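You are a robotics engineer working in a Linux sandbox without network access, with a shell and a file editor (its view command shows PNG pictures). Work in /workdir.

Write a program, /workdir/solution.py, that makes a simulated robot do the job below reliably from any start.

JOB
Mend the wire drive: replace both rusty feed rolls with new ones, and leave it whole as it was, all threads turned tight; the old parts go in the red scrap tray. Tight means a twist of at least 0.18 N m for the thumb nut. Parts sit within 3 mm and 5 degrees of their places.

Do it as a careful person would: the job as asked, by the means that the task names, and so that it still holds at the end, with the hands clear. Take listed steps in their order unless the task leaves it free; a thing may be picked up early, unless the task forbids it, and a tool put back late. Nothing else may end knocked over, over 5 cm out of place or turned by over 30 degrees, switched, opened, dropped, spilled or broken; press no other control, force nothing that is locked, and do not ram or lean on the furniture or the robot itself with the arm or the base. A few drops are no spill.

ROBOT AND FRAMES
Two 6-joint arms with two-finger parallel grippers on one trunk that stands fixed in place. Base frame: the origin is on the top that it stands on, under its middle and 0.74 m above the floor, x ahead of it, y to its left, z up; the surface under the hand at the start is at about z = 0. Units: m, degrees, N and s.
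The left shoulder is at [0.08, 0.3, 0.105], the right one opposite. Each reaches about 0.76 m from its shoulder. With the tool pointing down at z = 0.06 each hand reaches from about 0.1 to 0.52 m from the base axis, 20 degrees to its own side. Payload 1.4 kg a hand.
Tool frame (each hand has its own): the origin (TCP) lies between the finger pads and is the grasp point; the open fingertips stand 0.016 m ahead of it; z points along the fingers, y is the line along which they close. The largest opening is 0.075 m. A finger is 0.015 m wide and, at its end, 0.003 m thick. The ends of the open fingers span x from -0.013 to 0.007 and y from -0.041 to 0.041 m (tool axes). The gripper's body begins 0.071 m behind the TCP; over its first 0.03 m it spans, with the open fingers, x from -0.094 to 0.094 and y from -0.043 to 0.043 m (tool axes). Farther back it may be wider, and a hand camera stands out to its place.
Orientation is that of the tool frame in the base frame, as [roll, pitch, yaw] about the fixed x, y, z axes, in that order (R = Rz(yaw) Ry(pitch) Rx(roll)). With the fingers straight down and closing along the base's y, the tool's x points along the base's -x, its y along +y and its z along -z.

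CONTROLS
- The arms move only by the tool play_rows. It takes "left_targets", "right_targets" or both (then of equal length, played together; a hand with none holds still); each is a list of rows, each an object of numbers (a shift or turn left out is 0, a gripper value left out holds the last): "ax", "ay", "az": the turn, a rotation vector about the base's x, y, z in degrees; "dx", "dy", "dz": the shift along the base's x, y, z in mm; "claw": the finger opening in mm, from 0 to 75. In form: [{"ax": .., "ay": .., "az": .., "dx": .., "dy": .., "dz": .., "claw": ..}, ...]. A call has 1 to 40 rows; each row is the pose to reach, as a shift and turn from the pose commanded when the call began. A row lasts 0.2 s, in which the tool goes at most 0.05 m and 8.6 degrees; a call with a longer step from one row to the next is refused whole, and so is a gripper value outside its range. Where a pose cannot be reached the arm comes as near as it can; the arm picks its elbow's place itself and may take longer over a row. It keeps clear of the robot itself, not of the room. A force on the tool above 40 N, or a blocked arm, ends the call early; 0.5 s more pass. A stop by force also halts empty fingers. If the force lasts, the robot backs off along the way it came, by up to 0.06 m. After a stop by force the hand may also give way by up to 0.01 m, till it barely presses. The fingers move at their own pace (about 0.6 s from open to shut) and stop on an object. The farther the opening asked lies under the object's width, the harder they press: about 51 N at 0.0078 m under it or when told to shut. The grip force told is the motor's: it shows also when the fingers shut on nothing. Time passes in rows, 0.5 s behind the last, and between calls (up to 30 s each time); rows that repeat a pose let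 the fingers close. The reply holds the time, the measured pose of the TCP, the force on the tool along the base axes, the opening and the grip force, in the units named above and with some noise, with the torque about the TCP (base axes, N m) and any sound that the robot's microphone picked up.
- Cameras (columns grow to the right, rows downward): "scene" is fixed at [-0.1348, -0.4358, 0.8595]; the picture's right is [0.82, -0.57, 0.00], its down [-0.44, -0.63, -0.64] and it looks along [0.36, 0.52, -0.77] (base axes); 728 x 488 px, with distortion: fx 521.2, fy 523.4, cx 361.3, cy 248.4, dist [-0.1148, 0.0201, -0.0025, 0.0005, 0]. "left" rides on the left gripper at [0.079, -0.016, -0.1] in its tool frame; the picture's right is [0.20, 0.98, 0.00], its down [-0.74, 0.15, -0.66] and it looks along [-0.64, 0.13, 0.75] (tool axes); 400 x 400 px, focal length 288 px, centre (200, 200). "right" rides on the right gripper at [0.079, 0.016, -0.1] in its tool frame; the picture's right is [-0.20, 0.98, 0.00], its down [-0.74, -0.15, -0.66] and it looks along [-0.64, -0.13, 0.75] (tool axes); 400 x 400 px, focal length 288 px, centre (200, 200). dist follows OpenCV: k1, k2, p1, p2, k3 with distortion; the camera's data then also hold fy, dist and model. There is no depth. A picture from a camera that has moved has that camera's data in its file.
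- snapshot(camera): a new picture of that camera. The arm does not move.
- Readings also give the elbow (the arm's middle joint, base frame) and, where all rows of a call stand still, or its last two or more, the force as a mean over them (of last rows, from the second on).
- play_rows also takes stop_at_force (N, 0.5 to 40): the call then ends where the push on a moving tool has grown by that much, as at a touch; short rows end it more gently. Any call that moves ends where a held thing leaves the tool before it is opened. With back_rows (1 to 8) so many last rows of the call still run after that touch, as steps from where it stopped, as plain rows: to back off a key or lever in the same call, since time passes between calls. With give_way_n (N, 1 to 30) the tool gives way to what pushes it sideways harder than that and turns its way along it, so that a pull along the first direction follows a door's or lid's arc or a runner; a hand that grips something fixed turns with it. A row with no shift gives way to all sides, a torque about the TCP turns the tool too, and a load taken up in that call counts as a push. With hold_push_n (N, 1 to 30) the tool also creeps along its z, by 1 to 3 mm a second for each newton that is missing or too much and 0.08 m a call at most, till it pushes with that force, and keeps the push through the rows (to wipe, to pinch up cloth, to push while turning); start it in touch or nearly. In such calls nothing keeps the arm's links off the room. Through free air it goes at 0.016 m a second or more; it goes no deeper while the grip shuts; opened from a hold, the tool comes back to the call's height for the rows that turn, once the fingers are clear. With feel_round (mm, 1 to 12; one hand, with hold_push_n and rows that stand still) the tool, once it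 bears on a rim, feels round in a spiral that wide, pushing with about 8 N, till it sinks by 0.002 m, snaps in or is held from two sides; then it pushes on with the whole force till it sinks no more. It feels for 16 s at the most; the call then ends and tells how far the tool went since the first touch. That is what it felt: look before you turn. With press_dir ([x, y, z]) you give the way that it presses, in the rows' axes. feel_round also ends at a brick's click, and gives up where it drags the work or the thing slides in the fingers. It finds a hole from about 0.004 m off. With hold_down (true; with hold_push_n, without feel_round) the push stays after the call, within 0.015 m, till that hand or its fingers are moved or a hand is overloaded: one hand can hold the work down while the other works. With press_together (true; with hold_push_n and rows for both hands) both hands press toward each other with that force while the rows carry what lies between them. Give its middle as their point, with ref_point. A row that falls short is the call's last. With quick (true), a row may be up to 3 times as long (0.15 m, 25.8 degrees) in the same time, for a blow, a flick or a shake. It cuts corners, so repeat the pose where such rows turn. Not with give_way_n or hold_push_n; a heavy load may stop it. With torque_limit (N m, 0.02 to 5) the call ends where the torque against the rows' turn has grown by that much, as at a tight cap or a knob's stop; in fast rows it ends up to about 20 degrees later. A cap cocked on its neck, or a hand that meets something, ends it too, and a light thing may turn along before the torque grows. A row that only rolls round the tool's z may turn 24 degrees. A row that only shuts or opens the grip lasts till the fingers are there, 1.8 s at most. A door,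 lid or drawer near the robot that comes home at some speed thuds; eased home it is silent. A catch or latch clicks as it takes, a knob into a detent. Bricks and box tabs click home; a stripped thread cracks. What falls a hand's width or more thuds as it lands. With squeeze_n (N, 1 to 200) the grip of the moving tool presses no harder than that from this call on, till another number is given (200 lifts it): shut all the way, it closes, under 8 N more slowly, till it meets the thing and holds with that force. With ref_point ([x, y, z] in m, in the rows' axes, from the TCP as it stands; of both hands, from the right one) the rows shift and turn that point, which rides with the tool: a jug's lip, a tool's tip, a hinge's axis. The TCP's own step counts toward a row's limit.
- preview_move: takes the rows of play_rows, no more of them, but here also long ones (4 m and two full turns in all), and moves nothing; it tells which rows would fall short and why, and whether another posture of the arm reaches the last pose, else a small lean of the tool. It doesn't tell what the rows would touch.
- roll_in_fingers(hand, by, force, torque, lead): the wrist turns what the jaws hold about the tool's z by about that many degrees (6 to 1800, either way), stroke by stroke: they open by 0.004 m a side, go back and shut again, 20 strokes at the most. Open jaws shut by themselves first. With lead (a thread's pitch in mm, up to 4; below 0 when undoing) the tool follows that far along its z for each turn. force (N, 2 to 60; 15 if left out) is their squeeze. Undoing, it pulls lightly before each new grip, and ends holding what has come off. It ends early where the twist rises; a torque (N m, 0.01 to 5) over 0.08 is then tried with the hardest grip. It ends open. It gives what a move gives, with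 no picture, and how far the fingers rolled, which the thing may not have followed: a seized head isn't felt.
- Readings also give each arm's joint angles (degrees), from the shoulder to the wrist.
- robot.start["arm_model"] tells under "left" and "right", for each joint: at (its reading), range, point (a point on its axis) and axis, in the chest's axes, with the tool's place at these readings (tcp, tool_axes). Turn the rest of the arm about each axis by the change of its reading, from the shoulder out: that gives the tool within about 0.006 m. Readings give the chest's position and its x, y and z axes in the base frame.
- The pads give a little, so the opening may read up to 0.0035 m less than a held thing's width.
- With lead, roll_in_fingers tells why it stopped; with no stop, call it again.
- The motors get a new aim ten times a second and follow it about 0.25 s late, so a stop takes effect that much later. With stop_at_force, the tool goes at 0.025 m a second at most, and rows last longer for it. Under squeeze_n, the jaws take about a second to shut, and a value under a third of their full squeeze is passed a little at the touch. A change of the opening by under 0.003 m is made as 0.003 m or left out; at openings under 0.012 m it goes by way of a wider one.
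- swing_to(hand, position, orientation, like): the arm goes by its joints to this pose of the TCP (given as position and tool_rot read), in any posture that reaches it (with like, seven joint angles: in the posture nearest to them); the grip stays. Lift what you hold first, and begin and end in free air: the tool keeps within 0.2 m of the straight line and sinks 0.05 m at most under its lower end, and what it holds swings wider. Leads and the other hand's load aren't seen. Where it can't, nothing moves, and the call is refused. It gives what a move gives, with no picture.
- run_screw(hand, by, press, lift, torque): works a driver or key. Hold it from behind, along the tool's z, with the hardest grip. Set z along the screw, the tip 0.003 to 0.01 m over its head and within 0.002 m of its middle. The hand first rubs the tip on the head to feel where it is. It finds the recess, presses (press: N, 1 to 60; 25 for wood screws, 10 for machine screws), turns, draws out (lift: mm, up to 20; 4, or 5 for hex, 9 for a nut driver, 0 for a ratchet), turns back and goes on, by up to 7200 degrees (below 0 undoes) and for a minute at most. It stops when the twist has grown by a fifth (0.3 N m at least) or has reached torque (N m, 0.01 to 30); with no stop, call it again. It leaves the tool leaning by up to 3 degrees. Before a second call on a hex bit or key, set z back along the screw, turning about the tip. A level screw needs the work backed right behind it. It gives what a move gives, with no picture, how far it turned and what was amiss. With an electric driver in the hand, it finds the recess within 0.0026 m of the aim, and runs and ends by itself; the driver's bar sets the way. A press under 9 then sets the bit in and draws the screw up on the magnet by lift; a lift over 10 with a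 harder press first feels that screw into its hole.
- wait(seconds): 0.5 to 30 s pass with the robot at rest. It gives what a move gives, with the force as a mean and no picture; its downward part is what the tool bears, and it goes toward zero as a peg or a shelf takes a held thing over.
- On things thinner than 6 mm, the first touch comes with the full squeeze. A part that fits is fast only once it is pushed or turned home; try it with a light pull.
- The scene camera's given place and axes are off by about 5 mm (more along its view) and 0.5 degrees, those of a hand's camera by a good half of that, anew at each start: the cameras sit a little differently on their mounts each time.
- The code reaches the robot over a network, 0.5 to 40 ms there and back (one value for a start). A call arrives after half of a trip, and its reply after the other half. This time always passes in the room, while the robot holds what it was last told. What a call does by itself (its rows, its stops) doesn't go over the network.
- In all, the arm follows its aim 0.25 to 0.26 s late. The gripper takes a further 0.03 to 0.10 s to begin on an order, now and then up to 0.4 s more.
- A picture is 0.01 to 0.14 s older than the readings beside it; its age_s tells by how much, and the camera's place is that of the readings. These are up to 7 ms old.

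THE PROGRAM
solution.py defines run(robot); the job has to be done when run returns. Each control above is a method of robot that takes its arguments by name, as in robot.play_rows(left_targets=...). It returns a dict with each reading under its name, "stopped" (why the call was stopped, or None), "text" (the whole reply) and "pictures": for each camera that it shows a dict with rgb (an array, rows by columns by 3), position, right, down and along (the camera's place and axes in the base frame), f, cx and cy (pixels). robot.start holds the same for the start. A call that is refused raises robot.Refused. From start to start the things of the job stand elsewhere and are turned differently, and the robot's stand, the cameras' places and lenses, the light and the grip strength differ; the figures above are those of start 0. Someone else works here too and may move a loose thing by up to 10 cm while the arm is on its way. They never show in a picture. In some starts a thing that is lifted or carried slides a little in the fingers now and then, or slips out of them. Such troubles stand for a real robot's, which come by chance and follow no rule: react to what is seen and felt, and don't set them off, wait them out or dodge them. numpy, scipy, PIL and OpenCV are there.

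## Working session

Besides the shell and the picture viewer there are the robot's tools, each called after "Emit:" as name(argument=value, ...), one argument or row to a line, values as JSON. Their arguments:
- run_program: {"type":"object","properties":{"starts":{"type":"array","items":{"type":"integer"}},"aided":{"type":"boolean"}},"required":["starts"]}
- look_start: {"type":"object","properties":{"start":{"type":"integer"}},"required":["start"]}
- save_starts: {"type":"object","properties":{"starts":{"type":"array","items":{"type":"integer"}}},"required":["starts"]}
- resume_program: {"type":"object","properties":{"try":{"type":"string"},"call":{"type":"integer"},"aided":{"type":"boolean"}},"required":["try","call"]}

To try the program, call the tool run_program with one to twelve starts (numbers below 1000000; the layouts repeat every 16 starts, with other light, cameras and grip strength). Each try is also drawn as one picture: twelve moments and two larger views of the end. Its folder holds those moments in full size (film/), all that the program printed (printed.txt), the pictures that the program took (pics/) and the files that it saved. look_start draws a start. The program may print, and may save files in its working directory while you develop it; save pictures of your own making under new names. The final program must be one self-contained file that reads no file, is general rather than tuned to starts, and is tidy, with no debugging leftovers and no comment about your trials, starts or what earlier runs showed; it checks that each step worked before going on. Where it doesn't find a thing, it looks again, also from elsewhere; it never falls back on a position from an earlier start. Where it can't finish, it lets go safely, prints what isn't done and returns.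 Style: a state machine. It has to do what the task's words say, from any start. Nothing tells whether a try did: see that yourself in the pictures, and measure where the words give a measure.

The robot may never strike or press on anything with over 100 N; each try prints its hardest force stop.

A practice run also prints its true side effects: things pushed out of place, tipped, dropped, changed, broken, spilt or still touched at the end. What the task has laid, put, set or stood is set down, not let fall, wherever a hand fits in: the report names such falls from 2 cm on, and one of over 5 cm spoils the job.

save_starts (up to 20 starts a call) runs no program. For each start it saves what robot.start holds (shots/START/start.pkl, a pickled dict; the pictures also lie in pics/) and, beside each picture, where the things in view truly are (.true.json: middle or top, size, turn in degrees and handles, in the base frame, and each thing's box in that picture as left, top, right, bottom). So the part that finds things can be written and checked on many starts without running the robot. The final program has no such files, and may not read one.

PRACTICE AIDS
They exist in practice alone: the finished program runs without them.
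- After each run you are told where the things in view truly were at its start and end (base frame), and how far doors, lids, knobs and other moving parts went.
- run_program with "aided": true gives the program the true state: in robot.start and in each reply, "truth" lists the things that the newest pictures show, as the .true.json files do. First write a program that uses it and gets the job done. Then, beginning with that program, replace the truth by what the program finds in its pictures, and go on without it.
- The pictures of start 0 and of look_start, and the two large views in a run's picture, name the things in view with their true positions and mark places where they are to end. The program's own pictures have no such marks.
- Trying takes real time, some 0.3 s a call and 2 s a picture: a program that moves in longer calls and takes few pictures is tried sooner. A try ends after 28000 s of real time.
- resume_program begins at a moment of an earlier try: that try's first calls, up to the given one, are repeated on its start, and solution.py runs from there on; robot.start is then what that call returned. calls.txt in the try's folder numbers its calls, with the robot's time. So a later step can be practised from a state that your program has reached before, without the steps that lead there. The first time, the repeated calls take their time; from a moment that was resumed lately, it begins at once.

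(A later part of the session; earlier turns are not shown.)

View /workdir/start0/pics/000_scene.png

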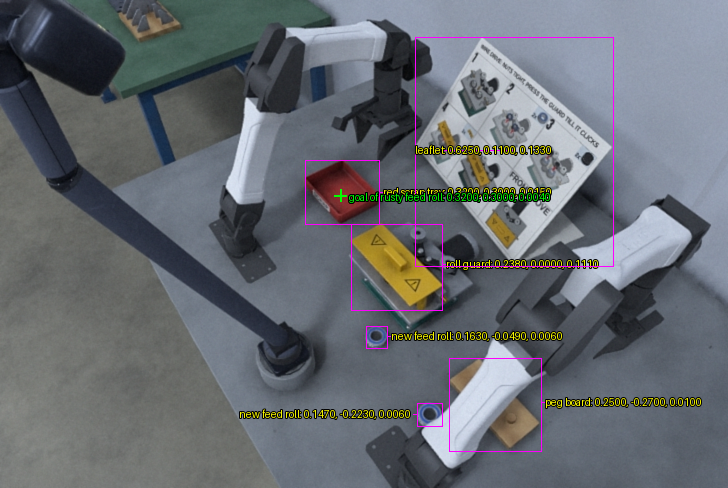

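```bash
cd /workdir; cat src/50_world.py; cat dev/final.py
```

```text
# ---------------------------------------------------------------------------
# What is known of the workplace
# ---------------------------------------------------------------------------

class Thing:
    """A thing sits on one of its seats, lies loose (at T), is held by an arm, or is missing."""

    def __init__(self, kind, seat=None):
        self.kind, self.seat, self.T = kind, seat, None
        self.rise = 0.0
        self.fast = seat is not None
        self.in_view = False
        self.last_seen = None
        self.fallen = False
        self.slipped = False
        self.in_the_way = False
        self.tried = []

    @property
    def on_drive(self):
        return shifted(self.kind.seats[self.seat], max(self.rise, 0.0) * UP)

    def lose(self, T, fallen=True):
        """The thing is no longer at T.  One that may have fallen must be looked at from several sides."""
        self.T, self.last_seen, self.fallen = None, T, fallen


class Cell:
    """The arms and the things, kept up to date by every picture of a hand camera."""

    def __init__(self, robot):
        self.robot = robot
        self.arms = [Arm(robot, side) for side in ("left", "right")]
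        self.calibration = Calibration(self.arms)
        self.things = [Thing(kind, seat) for kind in (GUARD, NUT, OLD_ROLL) for seat in range(len(kind.seats))]
        self.things += [Thing(kind) for kind in (NEW_ROLL, NEW_ROLL, TRAY, BOARD)]
        self.glimpses, self.overviewed = [], []

    @property
    def drive(self):
        return self.calibration.drive

    @property
    def furniture(self):
        return MAST + [disc(*arm.foot[:2] / MM, 50, 0, 350, BLACK) for arm in self.arms]

    def all(self, *kinds):
        return [thing for thing in self.things if thing.kind in kinds]

    def pose_of(self, thing):
        for arm in self.arms:
            if arm.held is thing:
                return arm.pose @ inv(arm.grip)
        if thing.seat is not None and self.drive is not None:
            return self.drive @ thing.on_drive
        return thing.T

    def resting(self, thing):
        """The thing's pose, raised out of whatever it seems to be sunk into."""
        T = self.pose_of(thing)
        if thing.seat is not None:
            return T
        if thing.kind.radius > 0.03 and tilt_of(T) < 8 and T[2, 3] < 0.02:
            T = pose(T[:3, 3], turn_z(heading(T[:3, 0])))
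        under = [s for other in self.all(TRAY, BOARD) if other is not thing and other.T is not None
                 for s in placed(other.kind.solids, other.T)]
        support = 0.02 - cast(under + [BENCH], flat(T[:3, 3]) + 0.02 * UP, -UP[None])[0][0]
        return shifted(T, max(0.0, min(support, 0.013) - T[2, 3], -apply(T, thing.kind.hull)[:, 2].min()) * UP)

    def missing(self, *kinds):
        return [thing for thing in self.all(*kinds) if self.pose_of(thing) is None]

    def solids(self, but=(), drive=True):
        solids = placed(DRIVE, self.drive) if drive and self.drive is not None else []
        for thing in self.things:
            if thing not in but and self.pose_of(thing) is not None:
                solids += placed(thing.kind.solids, self.pose_of(thing))
        return solids

    def suspected(self):
        """The room that a lost guard may take up: all round where it was, and on top of the drive."""
        solids = []
        for guard in self.missing(GUARD):
            place = flat(guard.last_seen[:3, 3]) if guard.last_seen is not None else None
            if place is not None:
                solids.append(disc(*place[:2] / MM, 190, 0, GUARD.height / MM, YELLOW))
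            if place is not None and gap(place, self.drive[:3, 3]) < 0.16:
                solids += placed(GUARD.solids, self.drive @ shifted(GUARD.seats[0], GUARD.entry * UP))
        return solids

    def obstacles(self, but=()):
        """Till the drive is found, the whole bench is taken to be as high as the drive."""
        bench = BENCH if self.drive is not None else BENCH.moved(pose(0.155 * UP))
        robot = MAST + [solid for arm in self.arms for solid in placed(ROUND_FOOT, pose(arm.foot))]
        return self.solids([*but] + [arm.held for arm in self.arms]) + self.suspected() + robot + [bench]

    def behind(self, points):
        """How far points reach into the room behind the drive, which is not surveyed and so is shunned."""
        x, y, z = np.moveaxis(points - (self.drive[:3, 3] if self.drive is not None else AHEAD), -1, 0)
        return np.maximum(np.minimum(x - 0.4 * z - 0.16, 0.38 - np.abs(y)).max(-1), 0)

    def rate(self, arm, goals, opening, but=(), margin=0.0):
        """The cost of tool poses among all that is known."""
        goals, hull = np.asarray(goals), hand_hull(arm.mount, opening)
        return rate(arm, goals, hull, self.obstacles(but), margin) + self.behind(apply_all(goals, hull)) / 0.02

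    # Pictures

    def visible(self, arm, picture, points, but=()):
        """Which of the points the picture shows, unhidden and from near enough."""
        camera = arm.camera
        seen = apply(inv(camera), points)
        depth = cast(self.solids(but), camera[:3, 3], points - camera[:3, 3])[0]
        near = (seen[:, 2] > 0.03) & (np.linalg.norm(seen, axis=1) < 0.45)
        return picture.shows(picture.project(seen)) & near & (depth > 0.98)

    def sight(self, arm, picture, kind):
        return Sight(picture, arm.camera, kind, self.solids() + self.furniture)

    def look(self, arm):
        """Takes a picture and brings everything in it up to date."""
        picture = arm.picture()
        self.calibration.fade(arm)
        if self.drive is None:
            self.notice_drive(arm, picture)
        if self.drive is not None:
            if arm.held:
                self.measure_grip(arm, picture)
            self.measure_drive(arm, picture)
            for thing in self.things:
                if thing.T is not None:
                    self.follow(arm, picture, thing)
            for kind in (GUARD, TRAY, BOARD, NEW_ROLL, OLD_ROLL, NUT):
                if self.missing(kind) and not any(thing.fallen for thing in self.missing(kind)):
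                    self.notice(arm, picture, kind)
        return picture

    def assembly(self):
        seated = [thing for thing in self.things if thing.seat is not None]
        return seated, DRIVE + [s for t in seated for s in placed(t.kind.solids, t.on_drive)]

    def notice_drive(self, arm, picture):
        """Tries the drive's model on the picture's largest yellow patches, and on the one that the scene camera showed."""
        solids = self.assembly()[1]
        top = pose((GUARD_SEAT * MM + GUARD.top) * UP)
        for T in patches(picture, arm.camera, GUARD, top[2, 3])[:2] + self.overviewed[:1]:
            if not self.visible(arm, picture, apply(T, GUARD.hull)).any():
                continue
            guesses = [pose(flat(T[:3, 3]), T[:3, :3] @ turn_z(flip)) for flip in (0, 180)]
            fits = [fit_among(picture, arm.camera, solids, guess,
                              self.calibration.expect(arm, guess)[1] + spread(8, 3, top), [], 3) for guess in guesses]
            fit = max(fits, key=lambda fit: fit.count)
            note("notice drive", T[:3, 3] / MM, "%.2f %.0f" % (fit.agreement, fit.count), "other %.2f %.0f" % min((f.agreement, f.count) for f in fits))  # DBG
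            if fit.agreement > 0.68 and fit.count > 150:
                seen = arm.camera @ fit.T
                self.calibration.suppose(pose(flat(seen[:3, 3]), turn_z(heading(seen[:3, 0]))),
                                         spread(np.array([100, 100, 1.5]), np.array([0.1, 0.1, 20])))
                self.calibration.learn(arm, fit)
                return
            self.glimpses.append((GUARD, apply(T, GUARD.top * UP)))

    def measure_drive(self, arm, picture):
        seated, solids = self.assembly()
        arm.sees_drive = False
        marks = np.array([s.frame[:3, 3] for s in placed(solids, self.drive)])
        if self.visible(arm, picture, marks + 0.03 * UP, self.things).sum() < 4:
            return
        cov = self.calibration.expect(arm, self.drive)[1] + spread(1, 0.3, inv(self.drive) @ arm.pose)
        fit = fit_among(picture, arm.camera, solids, self.drive, cov, self.solids(seated, drive=False),
                       3 if np.trace(cov[3:, 3:]) > np.radians(2) ** 2 else 1)
        before = inv(self.drive) @ arm.pose  # DBG
        if fit.agreement > (0.54 if fit.count > 120 else 0.6) and fit.count > 40:
            self.calibration.learn(arm, fit)
            arm.sees_drive = True
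        note("drive %.2f %.0f" % (fit.agreement, fit.count), "jump", mmdeg(unsmall(inv(before) @ inv(self.drive) @ arm.pose)))  # DBG
        keep(arm, picture, "drive", solids, fit)  # DBG

    def measure_grip(self, arm, picture):
        """Measures how the held thing sits in the fingers.  Close over its seat a nut is lost in its own shadow."""
        thing = arm.held
        place = (inv(self.drive) @ self.pose_of(thing))[:3, 3]
        if thing.kind is NUT and min(np.linalg.norm(place - seat[:3, 3]) for seat in NUT.seats) < 0.022:
            return
        cov = spread(np.array([3, 0.7, 3]), np.array([1.5, 6, 2]), arm.grip @ pose(PINCH))
        fit = fit_among(picture, arm.camera, thing.kind.solids, self.pose_of(thing), cov, self.solids([thing]))
        thing.in_view = fit.agreement > 0.55
        note("grip %.2f %.0f" % (fit.agreement, fit.count), mmdeg(unsmall(inv(arm.grip @ pose(PINCH)) @ arm.grip @ arm.mount @ fit.T @ arm.grip @ pose(PINCH))))  # DBG
        keep(arm, picture, "grip", thing.kind.solids, fit)  # DBG
        if thing.in_view:
            arm.grip = inv(arm.mount @ fit.T)

    def locate(self, arm, picture, thing, T, doubt, least):
        """The thing's pose near T, or None.

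        A thing that is about level is taken to lie level unless the picture clearly says otherwise.
        A mere glimpse shows that a known thing is there, but does not change its pose.
        The steel rim of a new roll on edge hardly shows against the bench.
        """
        kind, others, camera = thing.kind, self.solids([thing]), arm.camera

        def fit(guess, turns, searches):
            cov = spread(np.array([doubt, doubt, 6]), np.array(turns), pose(kind.top / 2 * UP))
            return fit_among(picture, camera, kind.solids, guess, cov, others, searches)

        if tilt_of(T) > 45:
            best = fit(T, [4, 4, 4], 2)
            least *= 0.6 if kind is NEW_ROLL else 1.0
        else:
            best = fit(pose(T[:3, 3] if kind in PARTS else flat(T[:3, 3]), turn_z(heading(T[:3, 0]))), [1, 1, 5], 2)
            for guess in (T, camera @ best.T) if kind in PARTS else ():
                askew = fit(guess, [4, 4, 4] if kind is GUARD else [15, 15, 1], 1)
                if (askew.agreement > best.agreement + 0.05 and askew.count > max(best.count, 25)
                        and (3 if kind is GUARD else 7) < tilt_of(camera @ askew.T) < 45):
                    best = askew
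        seen = camera @ best.T
        note("locate", kind.name, "%.2f %.0f" % (best.agreement, best.count), against_truth(self, kind, seen))  # DBG
        keep(arm, picture, kind.name, kind.solids, best)  # DBG
        if best.agreement < least or best.count < 10 or apply(seen, kind.hull)[:, 2].min() < -0.022:
            return None
        return seen if best.count > 20 or thing.T is None else T

    def follow(self, arm, picture, thing):
        """Measures a loose thing anew.  It counts as missing if its place is in plain view and bare.

        Of a guard that is being reached for, a sleeve is enough to go by.
        """
        kind, points = thing.kind, apply(thing.T, thing.kind.hull)
        shown = self.visible(arm, picture, points + 2 * MM * UP, [thing]).mean()
        enough = 0.08 if kind is GUARD and thing.tried else 0.4
        T = self.locate(arm, picture, thing, thing.T, 8, kind.plain) if shown > enough else None
        thing.in_view = T is not None
        if thing.in_view:
            thing.T = T
        elif shown > 0.8 and np.linalg.norm(thing.T[:3, 3] - arm.camera[:3, 3]) < 0.3:
            thing.lose(thing.T, fallen=kind is GUARD or tilt_of(thing.T) > 20 or thing.in_the_way)

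    def is_new(self, kind, point):
        """Whether a thing seen there is neither a known one, nor the bore of a roll, nor a part of the robot."""
        known = [(self.pose_of(thing), 1.5 * kind.radius) for thing in self.all(kind)]
        known += [(roll.T, 0.01) for roll in self.all(OLD_ROLL, NEW_ROLL) if kind is NUT]
        return (all(T is None or gap(T[:3, 3], point) > apart for T, apart in known)
                and all(s.distance(point + 0.01 * UP) > 0.016 * (kind is NUT) for s in self.furniture))

    def notice(self, arm, picture, kind):
        """Finds missing things that lie level on the bench.  A large one must be in the picture as a whole."""
        for T in patches(picture, arm.camera, kind, kind.top)[:4]:
            missing, top = self.missing(kind), apply(T, kind.top * UP)
            if missing and self.is_new(kind, T[:3, 3]) and self.visible(arm, picture, top[None], self.all(TRAY, BOARD))[0]:
                T = self.locate(arm, picture, missing[0], T, 10, kind.plain + 0.05)
                if T is None or kind in (TRAY, GUARD) and picture.shows(
                        picture.project(apply(inv(arm.camera) @ T, kind.hull))).mean() < 0.75:
                    self.glimpses.append((kind, top))
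                elif self.is_new(kind, T[:3, 3]):
                    self.found(missing[0], T)

    def found(self, thing, T):
        """The guard looks the same from both ends, and is taken to have turned the least."""
        if thing.kind is GUARD and T[:3, 1] @ thing.last_seen[:3, 1] < 0:
            T = T @ pose(axes=turn_z(180))
        thing.T, thing.in_view, thing.fallen = T, True, False
        thing.in_the_way = thing.kind in PARTS and apply(T, thing.kind.hull)[:, 2].max() > 0.072

    def overview(self, kind, height):
        """Where the scene camera shows something of the kind's colour and size."""
        picture = Picture(self.robot.snapshot(camera="scene")["pictures"]["scene"])
        self.overviewed = patches(picture, picture.given, kind, height)[:4]
        return [apply(T, kind.top * UP) for T in self.overviewed]


"""Builds the clean solution.py"""
import glob,re,ast
text=''.join(open(f).read() for f in sorted(glob.glob('/workdir/src/[0-9]*.py')))
text='\n'.join(l for l in text.split('\n') if not l.endswith('# DBG')).rstrip('\n')+'\n'
text=re.sub(r'\n{4,}','\n\n\n',text)
ast.parse(text)
assert not re.search(r'\b(note|keep|checkpoint|against_truth|mmdeg|nut_truth)\(|FITS|truth',text)
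open('/workdir/solution.py','w').write(text)
print(len(text.split('\n')),'lines; longest',max(map(len,text.split('\n'))))
```

```bash
cd /workdir; python3 dev/final.py; python3 -m pyflakes solution.py 2>&1 | head; grep -n "DBG\|truth\|open(" solution.py | head; awk 'length>125' solution.py | wc -l; cat src/40_arm.py
```

```text
2471 lines; longest 127
python3.13: No module named pyflakes
2
# ---------------------------------------------------------------------------
# The arms
# ---------------------------------------------------------------------------

class Trouble(Exception):
    """A step did not work; the job looks at the state of things and goes on from there."""


class FellShort(Trouble):
    """An arm did not go all the way: a joint is at its end, or it would meet the robot itself."""


class Chain:
    """An arm's kinematics, for many postures at once.  The elbow is kept from stretching out."""

    STRAIGHTEST = np.radians(34)

    def __init__(self, model, chest):
        self.used = [i for i, (low, high) in enumerate(model["range"]) if high > low]
        self.home = np.radians(model["at"])[self.used]
        self.limits = np.radians(model["range"])[self.used].T
        self.limits[0, 2] = max(self.limits[0, 2], self.STRAIGHTEST)
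        self.points = apply(chest, np.array(model["point"])[self.used])
        self.axes = unit(np.array(model["axis"])[self.used]) @ chest[:3, :3].T
        self.tool = chest @ pose(model["tcp"], Rotation.from_matrix(np.transpose(model["tool_axes"])).as_matrix())

    def forward(self, postures):
        """The tool poses, and for each joint the motion that it gives to the base's origin."""
        T = np.tile(np.eye(4), (len(postures), 1, 1))
        twists = np.zeros((len(postures), 6, len(self.used)))
        for i, (point, axis) in enumerate(zip(self.points, self.axes)):
            twists[:, 3:, i] = T[:, :3, :3] @ axis
            twists[:, :3, i] = np.cross(T[:, :3, :3] @ point + T[:, :3, 3], twists[:, 3:, i])
            step = np.tile(np.eye(4), (len(postures), 1, 1))
            step[:, :3, :3] = turn(np.outer(postures[:, i] - self.home[i], axis))
            step[:, :3, 3] = point - step[:, :3, :3] @ point
            T = T @ step
        return T @ self.tool, twists

    def solve(self, goals, seed, limits):
        """The postures nearest to the goals, place before direction, and by how much they miss (m)."""
        postures = np.clip(np.broadcast_to(seed, (len(goals), len(self.used))), *limits)
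        for weight in [0.2] * 14 + [0.02] * 8:
            T, twists = self.forward(postures)
            error = np.c_[goals[:, :3, 3] - T[:, :3, 3],
                          weight * rotvec(goals[:, :3, :3] @ T[:, :3, :3].transpose(0, 2, 1))]
            miss = np.linalg.norm(error * ([1] * 3 + [0.1 / weight] * 3), axis=1)
            if miss.max() < 1e-5:
                break
            J = np.concatenate([twists[:, :3] + np.cross(twists[:, 3:], T[:, :3, 3:], axis=1),
                                weight * twists[:, 3:]], axis=1)
            pull = np.einsum("nij,ni->nj", J, error)
            stuck = (postures <= limits[0]) & (pull < 0) | (postures >= limits[1]) & (pull > 0)
            J = J * ~stuck[:, None]
            step = np.linalg.solve(J.transpose(0, 2, 1) @ J + (0.02 * weight) ** 2 * np.eye(J.shape[2]),
                                   (pull * ~stuck)[..., None])[..., 0]
            step /= np.maximum(1, np.abs(step).max(1, keepdims=True) / 0.5)
            postures = np.clip(postures + step, *limits)
        return postures, miss


def between(a, b, shift_step, turn_step=7.0):
    """The poses after a, up to b, on the straight way."""
    shift, spin = b[:3, 3] - a[:3, 3], rotvec(b[:3, :3] @ a[:3, :3].T)
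    n = int(max(1, np.ceil(np.linalg.norm(shift) / shift_step), np.ceil(np.degrees(np.linalg.norm(spin)) / turn_step)))
    return [pose(a[:3, 3] + k / n * shift, turn(k / n * spin) @ a[:3, :3]) for k in range(1, n + 1)]


class Arm:
    """One arm.  Its poses are true ones: the motors' readings with the joints' errors taken out."""

    def __init__(self, robot, side):
        start = robot.start
        self.robot, self.side = robot, side
        self.model = start["arm_model"][side]
        self.chest = pose(start["chest position"], np.transpose(start["chest axes"]))
        self.drawn = Chain(self.model, self.chest)
        self.calibrate(np.zeros(6), np.zeros(3))
        self.mount = nominal_mount(side)
        self.held, self.grip, self.span = None, None, 0.0
        self.sees_drive = False
        self.heard = set()
        self.take_in(start)
        self.forget_aim()

    def calibrate(self, offsets, foot_shift):
        self.offsets = offsets
        self.chain = Chain(self.model, shifted(self.chest, foot_shift))
        self.foot = flat(self.chain.points[0])

    def take_in(self, reply):
        self.reply = reply
        rpy = reply[self.side + "_tool_rot"]
        self.reading = pose(reply[self.side + "_position"], Rotation.from_euler("xyz", rpy, degrees=True).as_matrix())
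        told = np.radians(reply[self.side + "_joint angles"])[self.chain.used]
        self.joints = self.drawn.solve(self.reading[None], told, [told - 0.1, told + 0.1])[0][0]
        self.width = reply[self.side + "_width"]
        self.force, self.torque = np.array(reply[self.side + "_contact_force"]), np.array(reply[self.side + "_torque"])
        for line in reply["text"].splitlines():
            if line.startswith("heard"):
                self.heard.update(re.findall("[a-z]+", line))

    def forget_aim(self):
        self.aim, self.wanted, self.trim = self.reading, self.joints, np.zeros(6)

    @property
    def posture(self):
        return self.joints + self.offsets

    @property
    def pose(self):
        return self.chain.forward(self.posture[None])[0][0]

    @property
    def goal(self):
        """Where the tool was last sent."""
        return self.chain.forward((self.wanted + self.offsets)[None])[0][0]

    @property
    def lag(self):
        return self.pose[:3, 3] - self.goal[:3, 3]

    @property
    def camera(self):
        return self.pose @ self.mount

    @property
    def grips(self):
        """Whether the fingers stand as far apart as the thing that they are to hold is wide."""
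        return self.span - 5 * MM < self.width < self.span + 3 * MM

    def solve(self, goals, seed=None, spare=1.0):
        limits = self.chain.limits + self.offsets + np.radians([[spare], [-spare]])
        return self.chain.solve(np.asarray(goals), self.wanted + self.offsets if seed is None else seed, limits)

    def play(self, postures, claw=None, **options):
        """Moves through the postures, with the fingers going to the opening claw.  Only a torque_limit may stop it."""
        wanted = np.asarray(postures) - self.offsets
        aims = [pose(T[:3, 3] + self.trim[:3], turn(self.trim[3:]) @ T[:3, :3]) for T in self.drawn.forward(wanted)[0]]
        steps = [T for a, b in zip([self.aim] + aims, aims) for T in between(a, b, 0.048, 24 if "quick" in options else 8.4)]
        for first in range(0, len(steps), 40):
            rows = []
            for T in steps[first:first + 40]:
                move = np.r_[(T[:3, 3] - self.aim[:3, 3]) / MM, np.degrees(rotvec(T[:3, :3] @ self.aim[:3, :3].T))]
                rows.append(dict(zip(("dx", "dy", "dz", "ax", "ay", "az"), move.tolist())))
                if claw is not None:
                    rows[-1]["claw"] = float(claw / MM)
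            self.take_in(self.robot.play_rows(**{self.side + "_targets": rows}, **options))
            self.aim = T
            if self.reply["stopped"]:
                self.forget_aim()
                if "torque_limit" in options and "torque" in self.reply["stopped"]:
                    return
                raise Trouble(self.reply["stopped"])
            if "out of reach" in self.reply["text"]:
                self.forget_aim()
                raise FellShort("the %s hand fell short on its way" % self.side)
        self.wanted = wanted[-1]
        if self.held and not self.grips:
            raise Trouble("the %s has slipped from the fingers" % self.held.kind.name)

    def go(self, postures, claw=None):
        """Moves along a way.  Where the arm falls short, it goes a little way back."""
        try:
            self.play(postures, claw)
        except FellShort:
            gone = np.abs(postures - self.posture).max(1).argmin()
            self.play(postures[max(gone - 2, 0)::-1][:3])
            raise

    def follow(self, goals, seeds=None, **options):
        """Moves through tool poses.  At the end of its reach the tool leans, but it keeps to their places."""
        postures = self.solve(goals, seeds)[0]
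        reached = self.chain.forward(postures)[0]
        jumps = np.abs(np.diff(postures, axis=0, prepend=[self.wanted + self.offsets]))
        if np.abs(reached - goals)[:, :3, 3].max() > 4 * MM or jumps.max() > np.radians(30):
            raise Trouble("the %s arm can't follow that way" % self.side)
        self.play(postures, **options)

    def line(self, goal, step=0.02, **options):
        self.follow(between(self.goal, goal, step), **options)

    def shift(self, shift, step=0.01, **options):
        self.line(shifted(self.goal, shift), step, **options)

    def rise(self, height, step=0.01):
        """Goes up by that height, or as far as the arm reaches.  Gives the height gained."""
        start = self.goal
        goals = np.array(between(start, shifted(start, height * UP), step))
        postures = self.solve(goals, spare=2.0)[0]
        reached = np.abs(self.chain.forward(postures)[0] - goals)[:, :3, 3].max(1) < 4 * MM
        with contextlib.suppress(FellShort):
            self.play([self.wanted + self.offsets, *postures[np.logical_and.accumulate(reached)]])
        return self.goal[2, 3] - start[2, 3]

    def upright(self, point, yaw):
        """The tool's pose with the fingers straight down at a point; yaw counts from the line from the foot."""
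        return pose(point, downward(heading(point - self.foot) + yaw)) @ pose(-PINCH)

    def yaw_of(self, T):
        return wrap(heading(-T[:3, 0]) - heading(apply(T, PINCH) - self.foot))

    def twist(self, yaw, lead=0.0, step=15.0, **options):
        """Turns the upright tool about its fingertips to that yaw, following a thread of that lead."""
        point, first = apply(self.goal, PINCH), self.yaw_of(self.goal)
        yaws = np.linspace(first, yaw, int(abs(yaw - first) / step) + 2)[1:]
        goals = [self.upright(point + lead * (y - first) / 360 * UP, y) for y in yaws]
        self.follow(goals, self.chain.home, **options, **({"quick": True} if step > 8 else {}))

    def stay(self, rows=1, **options):
        self.play([self.wanted + self.offsets] * rows, **options)

    def relax(self):
        """Takes the aim back to where the tool is, so that it no longer presses."""
        self.play([self.posture])

    def correct(self, level, upright):
        """Aims beyond the goal by what the soft joints lack.  False if that is within the given bounds."""
        error = np.r_[-self.lag, rotvec(self.goal[:3, :3] @ self.pose[:3, :3].T)]
        error[2] *= abs(error[2]) > upright
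        if not error[2] and max(np.linalg.norm(error[:2]), 0.05 * np.linalg.norm(error[3:])) < level:
            return False
        most = np.r_[[12 * MM] * 3, np.radians([3] * 3)]
        self.trim = np.clip(self.trim + 0.8 * error, -most, most)
        return True

    def steady(self, level, upright=2 * MM, tries=5):
        for _ in range(tries):
            if not self.correct(level, upright):
                return
            self.stay()

    def picture(self):
        picture = Picture(self.robot.snapshot(camera=self.side)["pictures"][self.side])
        mask_gripper(picture, self.mount, self.width)
        return picture


class Calibration:
    """A Kalman filter for the drive's pose and for each arm's errors.

    An arm's errors are those of its joints, with a lasting part and a part that
    fades as the arm moves on, and a shift of its foot.
    """

    LASTING = np.radians([1.0, 2.0, 2.0, 3.5, 2.5, 2.5])
    FADING = np.radians([0.15, 0.2, 0.25, 0.35, 0.3, 0.3])
    FOOT = np.array([12.0, 8.0, 4.0]) * MM

    def __init__(self, arms):
        self.arms = arms
        self.drive = None
        self.errors = np.zeros((len(arms), 15))
        self.cov = np.diag(np.r_[np.zeros(6), np.tile(np.r_[self.LASTING, self.FADING, self.FOOT], len(arms))] ** 2)
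        self.last = [arm.joints for arm in arms]

    def suppose(self, drive, cov):
        self.drive = drive
        self.cov[:6], self.cov[:, :6] = 0, 0
        self.cov[:6, :6] = cov

    def fade(self, arm):
        k = self.arms.index(arm)
        fading = np.arange(6) + 15 * k + 12
        keep = 0.98 * np.exp(-np.linalg.norm(arm.joints - self.last[k]) / np.radians(80))
        self.last[k] = arm.joints
        self.errors[k, 6:12] *= keep
        self.cov[fading] *= keep
        self.cov[:, fading] *= keep
        self.cov[fading, fading] += (1 - keep ** 2) * self.FADING ** 2
        self.hand_out()

    def expect(self, arm, drive):
        """The drive's pose in the arm's camera, its covariance, and how it hangs on the state."""
        first = 6 + 15 * self.arms.index(arm)
        twists = arm.chain.forward(arm.posture[None])[1][0]
        H = np.zeros((6, len(self.cov)))
        H[:, :6] = np.eye(6)
        H[:, first:first + 15] = -twist_map(inv(drive)) @ np.c_[twists, twists, np.eye(6, 3)]
        return inv(arm.camera) @ drive, H @ self.cov @ H.T, H

    def learn(self, arm, fit):
        before = np.zeros(len(self.cov))
        for _ in range(3):
            guess, cov, H = self.expect(arm, self.drive)
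            gain = self.cov @ H.T @ np.linalg.solve(np.eye(6) + fit.info @ cov, fit.info)
            change = gain @ (unsmall(inv(guess) @ fit.T) + H @ before)
            self.drive = self.drive @ small((change - before)[:6])
            self.errors += (change - before)[6:].reshape(self.errors.shape)
            before = change
            self.hand_out()
        self.cov = self.cov - gain @ H @ self.cov
        self.cov = (self.cov + self.cov.T) / 2

    def hand_out(self):
        for arm, errors in zip(self.arms, self.errors):
            arm.calibrate(errors[:6] + errors[6:12], errors[12:])
```

Emit:
run_program(
  starts=[220,221,222,223,224,225,226,227,228,229,230,231],
)

```text
start 220: the program ran to its end; ended at 1059 s after 690 calls; force stops 0; side effects: none; picture: runs/054_start220/film.png
truly, at the start (base frame, m): new feed roll middle [0.221, -0.29, 0.006], turned 75.0 degrees; new feed roll middle [0.285, -0.234, 0.006], turned 87.0 degrees; roll guard middle [0.288, -0.1, 0.111], turned -90.0 degrees; scrap top [0.37, 0.2, 0.004], turned -90.0 degrees; red scrap tray middle [0.37, 0.2, 0.015], turned -90.0 degrees; peg board middle [0.3, -0.37, 0.01], turned -90.0 degrees; leaflet middle [0.656, -0.046, 0.133], turned -91.0 degrees
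truly, at the end (base frame, m): roll guard middle [0.288, -0.1, 0.111], turned -90.0 degrees; rusty feed roll middle [0.372, 0.231, 0.01], turned -65.0 degrees; rusty feed roll middle [0.372, 0.162, 0.01], turned -89.0 degrees; scrap top [0.37, 0.2, 0.004], turned -90.0 degrees; peg board middle [0.3, -0.37, 0.01], turned -90.0 degrees; red scrap tray middle [0.37, 0.2, 0.015], turned -90.0 degrees
SCRAP_ROLL: stopped in row 6 (left hand): the held thing left the tool; the commanded pose is now the measured one
done: rusty rolls in the tray, 2 of 2
done: new rolls on their shafts, 2 of 2
done: thumb nuts tight, 2 of 2
done: guard clicked home, 1 of 1

start 221: the program ran to its end; ended at 968 s after 643 calls; force stops 0; side effects: none; picture: runs/054_start221/film.png
truly, at the start (base frame, m): new feed roll middle [0.357, -0.3, 0.018], turned -49.0 degrees; new feed roll middle [0.393, -0.416, 0.006], turned -117.0 degrees; roll guard middle [0.288, -0.1, 0.111], turned -90.0 degrees; scrap top [0.37, 0.2, 0.004], turned -90.0 degrees; peg board middle [0.322, -0.291, 0.01], turned -130.0 degrees; red scrap tray middle [0.37, 0.2, 0.015], turned -90.0 degrees; leaflet middle [0.629, -0.021, 0.133], turned -88.0 degrees
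truly, at the end (base frame, m): roll guard middle [0.288, -0.1, 0.111], turned -90.0 degrees; rusty feed roll middle [0.372, 0.232, 0.01], turned -12.0 degrees; rusty feed roll middle [0.374, 0.173, 0.01], turned -70.0 degrees; scrap top [0.37, 0.2, 0.004], turned -90.0 degrees; peg board middle [0.339, -0.262, 0.01], turned -128.0 degrees; red scrap tray middle [0.37, 0.2, 0.015], turned -90.0 degrees
done: rusty rolls in the tray, 2 of 2
done: new rolls on their shafts, 2 of 2
done: thumb nuts tight, 2 of 2
done: guard clicked home, 1 of 1

start 222: the program ran to its end; ended at 1041 s after 703 calls; force stops 0; side effects: none; picture: runs/054_start222/film.png
truly, at the start (base frame, m): new feed roll middle [0.185, -0.064, 0.006], turned -102.0 degrees; new feed roll middle [0.335, -0.149, 0.006], turned 142.0 degrees; roll guard middle [0.288, 0.0, 0.111], turned -90.0 degrees; scrap top [0.37, 0.3, 0.004], turned -90.0 degrees; red scrap tray middle [0.37, 0.3, 0.015], turned -90.0 degrees; peg board middle [0.3, -0.27, 0.01], turned -90.0 degrees; leaflet middle [0.622, -0.102, 0.133], turned -83.0 degrees
truly, at the end (base frame, m): roll guard middle [0.288, 0.0, 0.111], turned -90.0 degrees; rusty feed roll middle [0.369, 0.332, 0.01], turned -60.0 degrees; rusty feed roll middle [0.369, 0.27, 0.01], turned 30.0 degrees; scrap top [0.37, 0.3, 0.004], turned -90.0 degrees; red scrap tray middle [0.37, 0.3, 0.015], turned -90.0 degrees; peg board middle [0.3, -0.27, 0.01], turned -90.0 degrees
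done: rusty rolls in the tray, 2 of 2
done: new rolls on their shafts, 2 of 2
done: thumb nuts tight, 2 of 2
done: guard clicked home, 1 of 1

start 223: the program ran to its end; ended at 986 s after 664 calls; force stops 0; side effects: none; picture: runs/054_start223/film.png
truly, at the start (base frame, m): new feed roll middle [0.418, -0.259, 0.006], turned -73.0 degrees; new feed roll middle [0.118, -0.153, 0.006], turned -52.0 degrees; roll guard middle [0.288, 0.0, 0.111], turned -90.0 degrees; scrap top [0.37, 0.3, 0.004], turned -90.0 degrees; red scrap tray middle [0.37, 0.3, 0.015], turned -90.0 degrees; peg board middle [0.3, -0.27, 0.01], turned -90.0 degrees; leaflet middle [0.66, -0.102, 0.133], turned -90.0 degrees
truly, at the end (base frame, m): roll guard middle [0.288, 0.0, 0.111], turned -90.0 degrees; rusty feed roll middle [0.369, 0.332, 0.01], turned -51.0 degrees; rusty feed roll middle [0.369, 0.271, 0.01], turned 31.0 degrees; scrap top [0.37, 0.3, 0.004], turned -90.0 degrees; red scrap tray middle [0.37, 0.3, 0.015], turned -90.0 degrees; peg board middle [0.3, -0.27, 0.01], turned -90.0 degrees
done: rusty rolls in the tray, 2 of 2
done: new rolls on their shafts, 2 of 2
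done: thumb nuts tight, 2 of 2
done: guard clicked home, 1 of 1

start 224: the program ran to its end; ended at 1334 s after 867 calls; force stops 0; side effects: none; picture: runs/054_start224/film.png
truly, at the start (base frame, m): new feed roll middle [0.147, -0.223, 0.006], turned -41.0 degrees; new feed roll middle [0.163, -0.049, 0.006], turned 6.0 degrees; roll guard middle [0.238, 0.0, 0.111], turned -90.0 degrees; scrap top [0.32, 0.3, 0.004], turned -90.0 degrees; red scrap tray middle [0.32, 0.3, 0.015], turned -90.0 degrees; peg board middle [0.25, -0.27, 0.01], turned -90.0 degrees; leaflet middle [0.625, 0.11, 0.133], turned -100.0 degrees
truly, at the end (base frame, m): roll guard middle [0.238, 0.0, 0.111], turned -90.0 degrees; rusty feed roll middle [0.32, 0.33, 0.01], turned -11.0 degrees; rusty feed roll middle [0.319, 0.271, 0.01], turned 30.0 degrees; scrap top [0.32, 0.3, 0.004], turned -90.0 degrees; red scrap tray middle [0.32, 0.3, 0.015], turned -90.0 degrees; peg board middle [0.25, -0.27, 0.01], turned -90.0 degrees
GUARD_OFF: stopped in row 25 (left hand): the held thing left the tool; the commanded pose is now the measured one
ROLL_ON: stopped in row 8 (right hand): the held thing left the tool; the commanded pose is now the measured one
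ROLL_ON: no hand can get at the new roll
ROLL_ON: no hand can get at the new roll
ROLL_ON: the new roll is not where it was
ROLL_ON: there is no free way for the right hand
done: rusty rolls in the tray, 2 of 2
done: new rolls on their shafts, 2 of 2
done: thumb nuts tight, 2 of 2
done: guard clicked home, 1 of 1

start 225: the program ran to its end; ended at 1088 s after 762 calls; force stops 0; side effects: none; picture: runs/054_start225/film.png
truly, at the start (base frame, m): new feed roll middle [0.433, -0.29, 0.006], turned 124.0 degrees; new feed roll middle [0.286, -0.463, 0.006], turned -33.0 degrees; roll guard middle [0.288, -0.05, 0.111], turned -90.0 degrees; scrap top [0.37, 0.25, 0.004], turned -90.0 degrees; red scrap tray middle [0.37, 0.25, 0.015], turned -90.0 degrees; peg board middle [0.3, -0.32, 0.01], turned -90.0 degrees; leaflet middle [0.67, -0.036, 0.133], turned -96.0 degrees
truly, at the end (base frame, m): roll guard middle [0.288, -0.05, 0.111], turned -90.0 degrees; rusty feed roll middle [0.37, 0.281, 0.01], turned -61.0 degrees; rusty feed roll middle [0.37, 0.22, 0.01], turned -68.0 degrees; scrap top [0.37, 0.25, 0.004], turned -90.0 degrees; peg board middle [0.3, -0.32, 0.01], turned -90.0 degrees; red scrap tray middle [0.37, 0.25, 0.015], turned -90.0 degrees
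done: rusty rolls in the tray, 2 of 2
done: new rolls on their shafts, 2 of 2
done: thumb nuts tight, 2 of 2
done: guard clicked home, 1 of 1

start 226: the program ran to its end; ended at 1489 s after 852 calls; force stops 0; side effects: none; picture: runs/054_start226/film.png
truly, at the start (base frame, m): new feed roll middle [0.278, -0.081, 0.013], turned -5.0 degrees; new feed roll middle [0.101, 0.072, 0.006], turned 56.0 degrees; roll guard middle [0.188, 0.05, 0.111], turned -90.0 degrees; scrap top [0.27, 0.35, 0.004], turned -90.0 degrees; red scrap tray middle [0.27, 0.35, 0.015], turned -90.0 degrees; peg board middle [0.278, -0.174, 0.01], turned -67.0 degrees; leaflet middle [0.554, 0.157, 0.133], turned -88.0 degrees
truly, at the end (base frame, m): roll guard middle [0.188, 0.05, 0.111], turned -90.0 degrees; rusty feed roll middle [0.269, 0.381, 0.01], turned 60.0 degrees; rusty feed roll middle [0.269, 0.321, 0.01], turned 20.0 degrees; scrap top [0.27, 0.35, 0.004], turned -90.0 degrees; red scrap tray middle [0.27, 0.35, 0.015], turned -90.0 degrees; peg board middle [0.278, -0.174, 0.01], turned -67.0 degrees
the scrap tray is nowhere to be seen
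done: rusty rolls in the tray, 2 of 2
done: new rolls on their shafts, 2 of 2
done: thumb nuts tight, 2 of 2
done: guard clicked home, 1 of 1

start 227: the program ran to its end; ended at 985 s after 665 calls; force stops 0; side effects: none; picture: runs/054_start227/film.png
truly, at the start (base frame, m): new feed roll middle [0.427, -0.239, 0.006], turned 134.0 degrees; new feed roll middle [0.227, -0.132, 0.006], turned -162.0 degrees; roll guard middle [0.288, 0.0, 0.111], turned -90.0 degrees; rusty feed roll middle [0.304, 0.033, 0.096], turned -90.0 degrees; rusty feed roll middle [0.304, -0.033, 0.096], turned -90.0 degrees; scrap top [0.37, 0.3, 0.004], turned -90.0 degrees; red scrap tray middle [0.37, 0.3, 0.015], turned -90.0 degrees; peg board middle [0.3, -0.27, 0.01], turned -90.0 degrees; leaflet middle [0.628, 0.013, 0.133], turned -105.0 degrees
truly, at the end (base frame, m): new feed roll middle [0.304, 0.033, 0.096], turned -152.0 degrees; new feed roll middle [0.304, -0.033, 0.096], turned 2.0 degrees; roll guard middle [0.288, 0.0, 0.111], turned -90.0 degrees; rusty feed roll middle [0.371, 0.329, 0.01], turned -9.0 degrees; rusty feed roll middle [0.374, 0.27, 0.01], turned -20.0 degrees; scrap top [0.37, 0.3, 0.004], turned -90.0 degrees; red scrap tray middle [0.37, 0.3, 0.015], turned -90.0 degrees; peg board middle [0.3, -0.27, 0.01], turned -90.0 degrees
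done: rusty rolls in the tray, 2 of 2
done: new rolls on their shafts, 2 of 2
done: thumb nuts tight, 2 of 2
done: guard clicked home, 1 of 1

start 228: the program ran to its end; ended at 1027 s after 667 calls; force stops 0; side effects: none; picture: runs/054_start228/film.png
truly, at the start (base frame, m): new feed roll middle [0.213, -0.101, 0.006], turned 35.0 degrees; new feed roll middle [0.172, -0.007, 0.006], turned 85.0 degrees; roll guard middle [0.238, 0.05, 0.111], turned -90.0 degrees; rusty feed roll middle [0.254, 0.083, 0.096], turned -90.0 degrees; rusty feed roll middle [0.254, 0.017, 0.096], turned -90.0 degrees; red scrap tray middle [0.32, 0.35, 0.015], turned -90.0 degrees; peg board middle [0.25, -0.22, 0.01], turned -90.0 degrees; leaflet middle [0.55, -0.02, 0.133], turned -99.0 degrees
truly, at the end (base frame, m): new feed roll middle [0.254, 0.083, 0.096], turned 25.0 degrees; new feed roll middle [0.254, 0.017, 0.096], turned -10.0 degrees; roll guard middle [0.238, 0.05, 0.111], turned -90.0 degrees; rusty feed roll middle [0.319, 0.32, 0.01], turned 49.0 degrees; rusty feed roll middle [0.319, 0.379, 0.01], turned 41.0 degrees; scrap top [0.32, 0.35, 0.004], turned -90.0 degrees; red scrap tray middle [0.32, 0.35, 0.015], turned -90.0 degrees; peg board middle [0.25, -0.22, 0.01], turned -90.0 degrees
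ROLL_ON: the new roll is not where it was
GUARD_ON: the guard is not where it was
done: rusty rolls in the tray, 2 of 2
done: new rolls on their shafts, 2 of 2
done: thumb nuts tight, 2 of 2
done: guard clicked home, 1 of 1

start 229: the program ran to its end; ended at 1062 s after 664 calls; force stops 0; side effects: none; picture: runs/054_start229/film.png
truly, at the start (base frame, m): new feed roll middle [0.274, -0.376, 0.006], turned -124.0 degrees; new feed roll middle [0.457, -0.363, 0.014], turned -132.0 degrees; thumb nut middle [0.304, -0.067, 0.111], turned -90.0 degrees; thumb nut middle [0.304, -0.133, 0.111], turned -90.0 degrees; roll guard middle [0.288, -0.1, 0.111], turned -90.0 degrees; rusty feed roll middle [0.304, -0.067, 0.096], turned -90.0 degrees; rusty feed roll middle [0.304, -0.133, 0.096], turned -90.0 degrees; scrap top [0.37, 0.2, 0.004], turned -90.0 degrees; peg board middle [0.409, -0.344, 0.01], turned -83.0 degrees; red scrap tray middle [0.37, 0.2, 0.015], turned -90.0 degrees; leaflet middle [0.609, 0.008, 0.133], turned -72.0 degrees
truly, at the end (base frame, m): new feed roll middle [0.304, -0.067, 0.096], turned -30.0 degrees; new feed roll middle [0.304, -0.133, 0.096], turned -54.0 degrees; thumb nut middle [0.304, -0.133, 0.11], turned 28.0 degrees; thumb nut middle [0.304, -0.067, 0.11], turned 59.0 degrees; roll guard middle [0.288, -0.1, 0.111], turned -90.0 degrees; rusty feed roll middle [0.371, 0.179, 0.01], turned -10.0 degrees; rusty feed roll middle [0.369, 0.23, 0.01], turned -90.0 degrees; scrap top [0.37, 0.2, 0.004], turned -90.0 degrees; peg board middle [0.409, -0.344, 0.01], turned -83.0 degrees; red scrap tray middle [0.37, 0.2, 0.015], turned -90.0 degrees
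done: rusty rolls in the tray, 2 of 2
done: new rolls on their shafts, 2 of 2
done: thumb nuts tight, 2 of 2
done: guard clicked home, 1 of 1

start 230: the program ran to its end; ended at 1077 s after 701 calls; force stops 0; side effects: none; picture: runs/054_start230/film.png
truly, at the start (base frame, m): new feed roll middle [0.21, -0.126, 0.006], turned -48.0 degrees; new feed roll middle [0.46, -0.191, 0.006], turned -32.0 degrees; roll guard middle [0.288, -0.1, 0.111], turned -90.0 degrees; scrap top [0.37, 0.2, 0.004], turned -90.0 degrees; red scrap tray middle [0.37, 0.2, 0.015], turned -90.0 degrees; peg board middle [0.3, -0.37, 0.01], turned -90.0 degrees; leaflet middle [0.671, -0.204, 0.133], turned -86.0 degrees
truly, at the end (base frame, m): roll guard middle [0.288, -0.1, 0.111], turned -90.0 degrees; rusty feed roll middle [0.369, 0.231, 0.01], turned -70.0 degrees; rusty feed roll middle [0.374, 0.163, 0.01], turned -69.0 degrees; scrap top [0.37, 0.2, 0.004], turned -90.0 degrees; peg board middle [0.3, -0.37, 0.01], turned -90.0 degrees; red scrap tray middle [0.37, 0.2, 0.015], turned -90.0 degrees
SCRAP_ROLL: the rusty roll is not where it was
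done: rusty rolls in the tray, 2 of 2
done: new rolls on their shafts, 2 of 2
done: thumb nuts tight, 2 of 2
done: guard clicked home, 1 of 1

start 231: the program ran to its end; ended at 930 s after 609 calls; force stops 0; side effects: none; picture: runs/054_start231/film.png
truly, at the start (base frame, m): new feed roll middle [0.236, -0.023, 0.006], turned 72.0 degrees; roll guard middle [0.288, 0.1, 0.111], turned -90.0 degrees; rusty feed roll middle [0.304, 0.133, 0.096], turned -90.0 degrees; rusty feed roll middle [0.304, 0.067, 0.096], turned -90.0 degrees; scrap top [0.37, 0.4, 0.004], turned -90.0 degrees; red scrap tray middle [0.37, 0.4, 0.015], turned -90.0 degrees; peg board middle [0.3, -0.17, 0.01], turned -90.0 degrees; leaflet middle [0.622, 0.18, 0.133], turned -76.0 degrees
truly, at the end (base frame, m): new feed roll middle [0.304, 0.133, 0.096], turned 83.0 degrees; new feed roll middle [0.304, 0.067, 0.096], turned 119.0 degrees; roll guard middle [0.288, 0.1, 0.111], turned -90.0 degrees; rusty feed roll middle [0.37, 0.428, 0.01], turned 70.0 degrees; rusty feed roll middle [0.369, 0.37, 0.01], turned 31.0 degrees; scrap top [0.37, 0.4, 0.004], turned -90.0 degrees; red scrap tray middle [0.37, 0.4, 0.015], turned -90.0 degrees; peg board middle [0.3, -0.17, 0.01], turned -90.0 degrees
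done: rusty rolls in the tray, 2 of 2
done: new rolls on their shafts, 2 of 2
done: thumb nuts tight, 2 of 2
done: guard clicked home, 1 of 1
```

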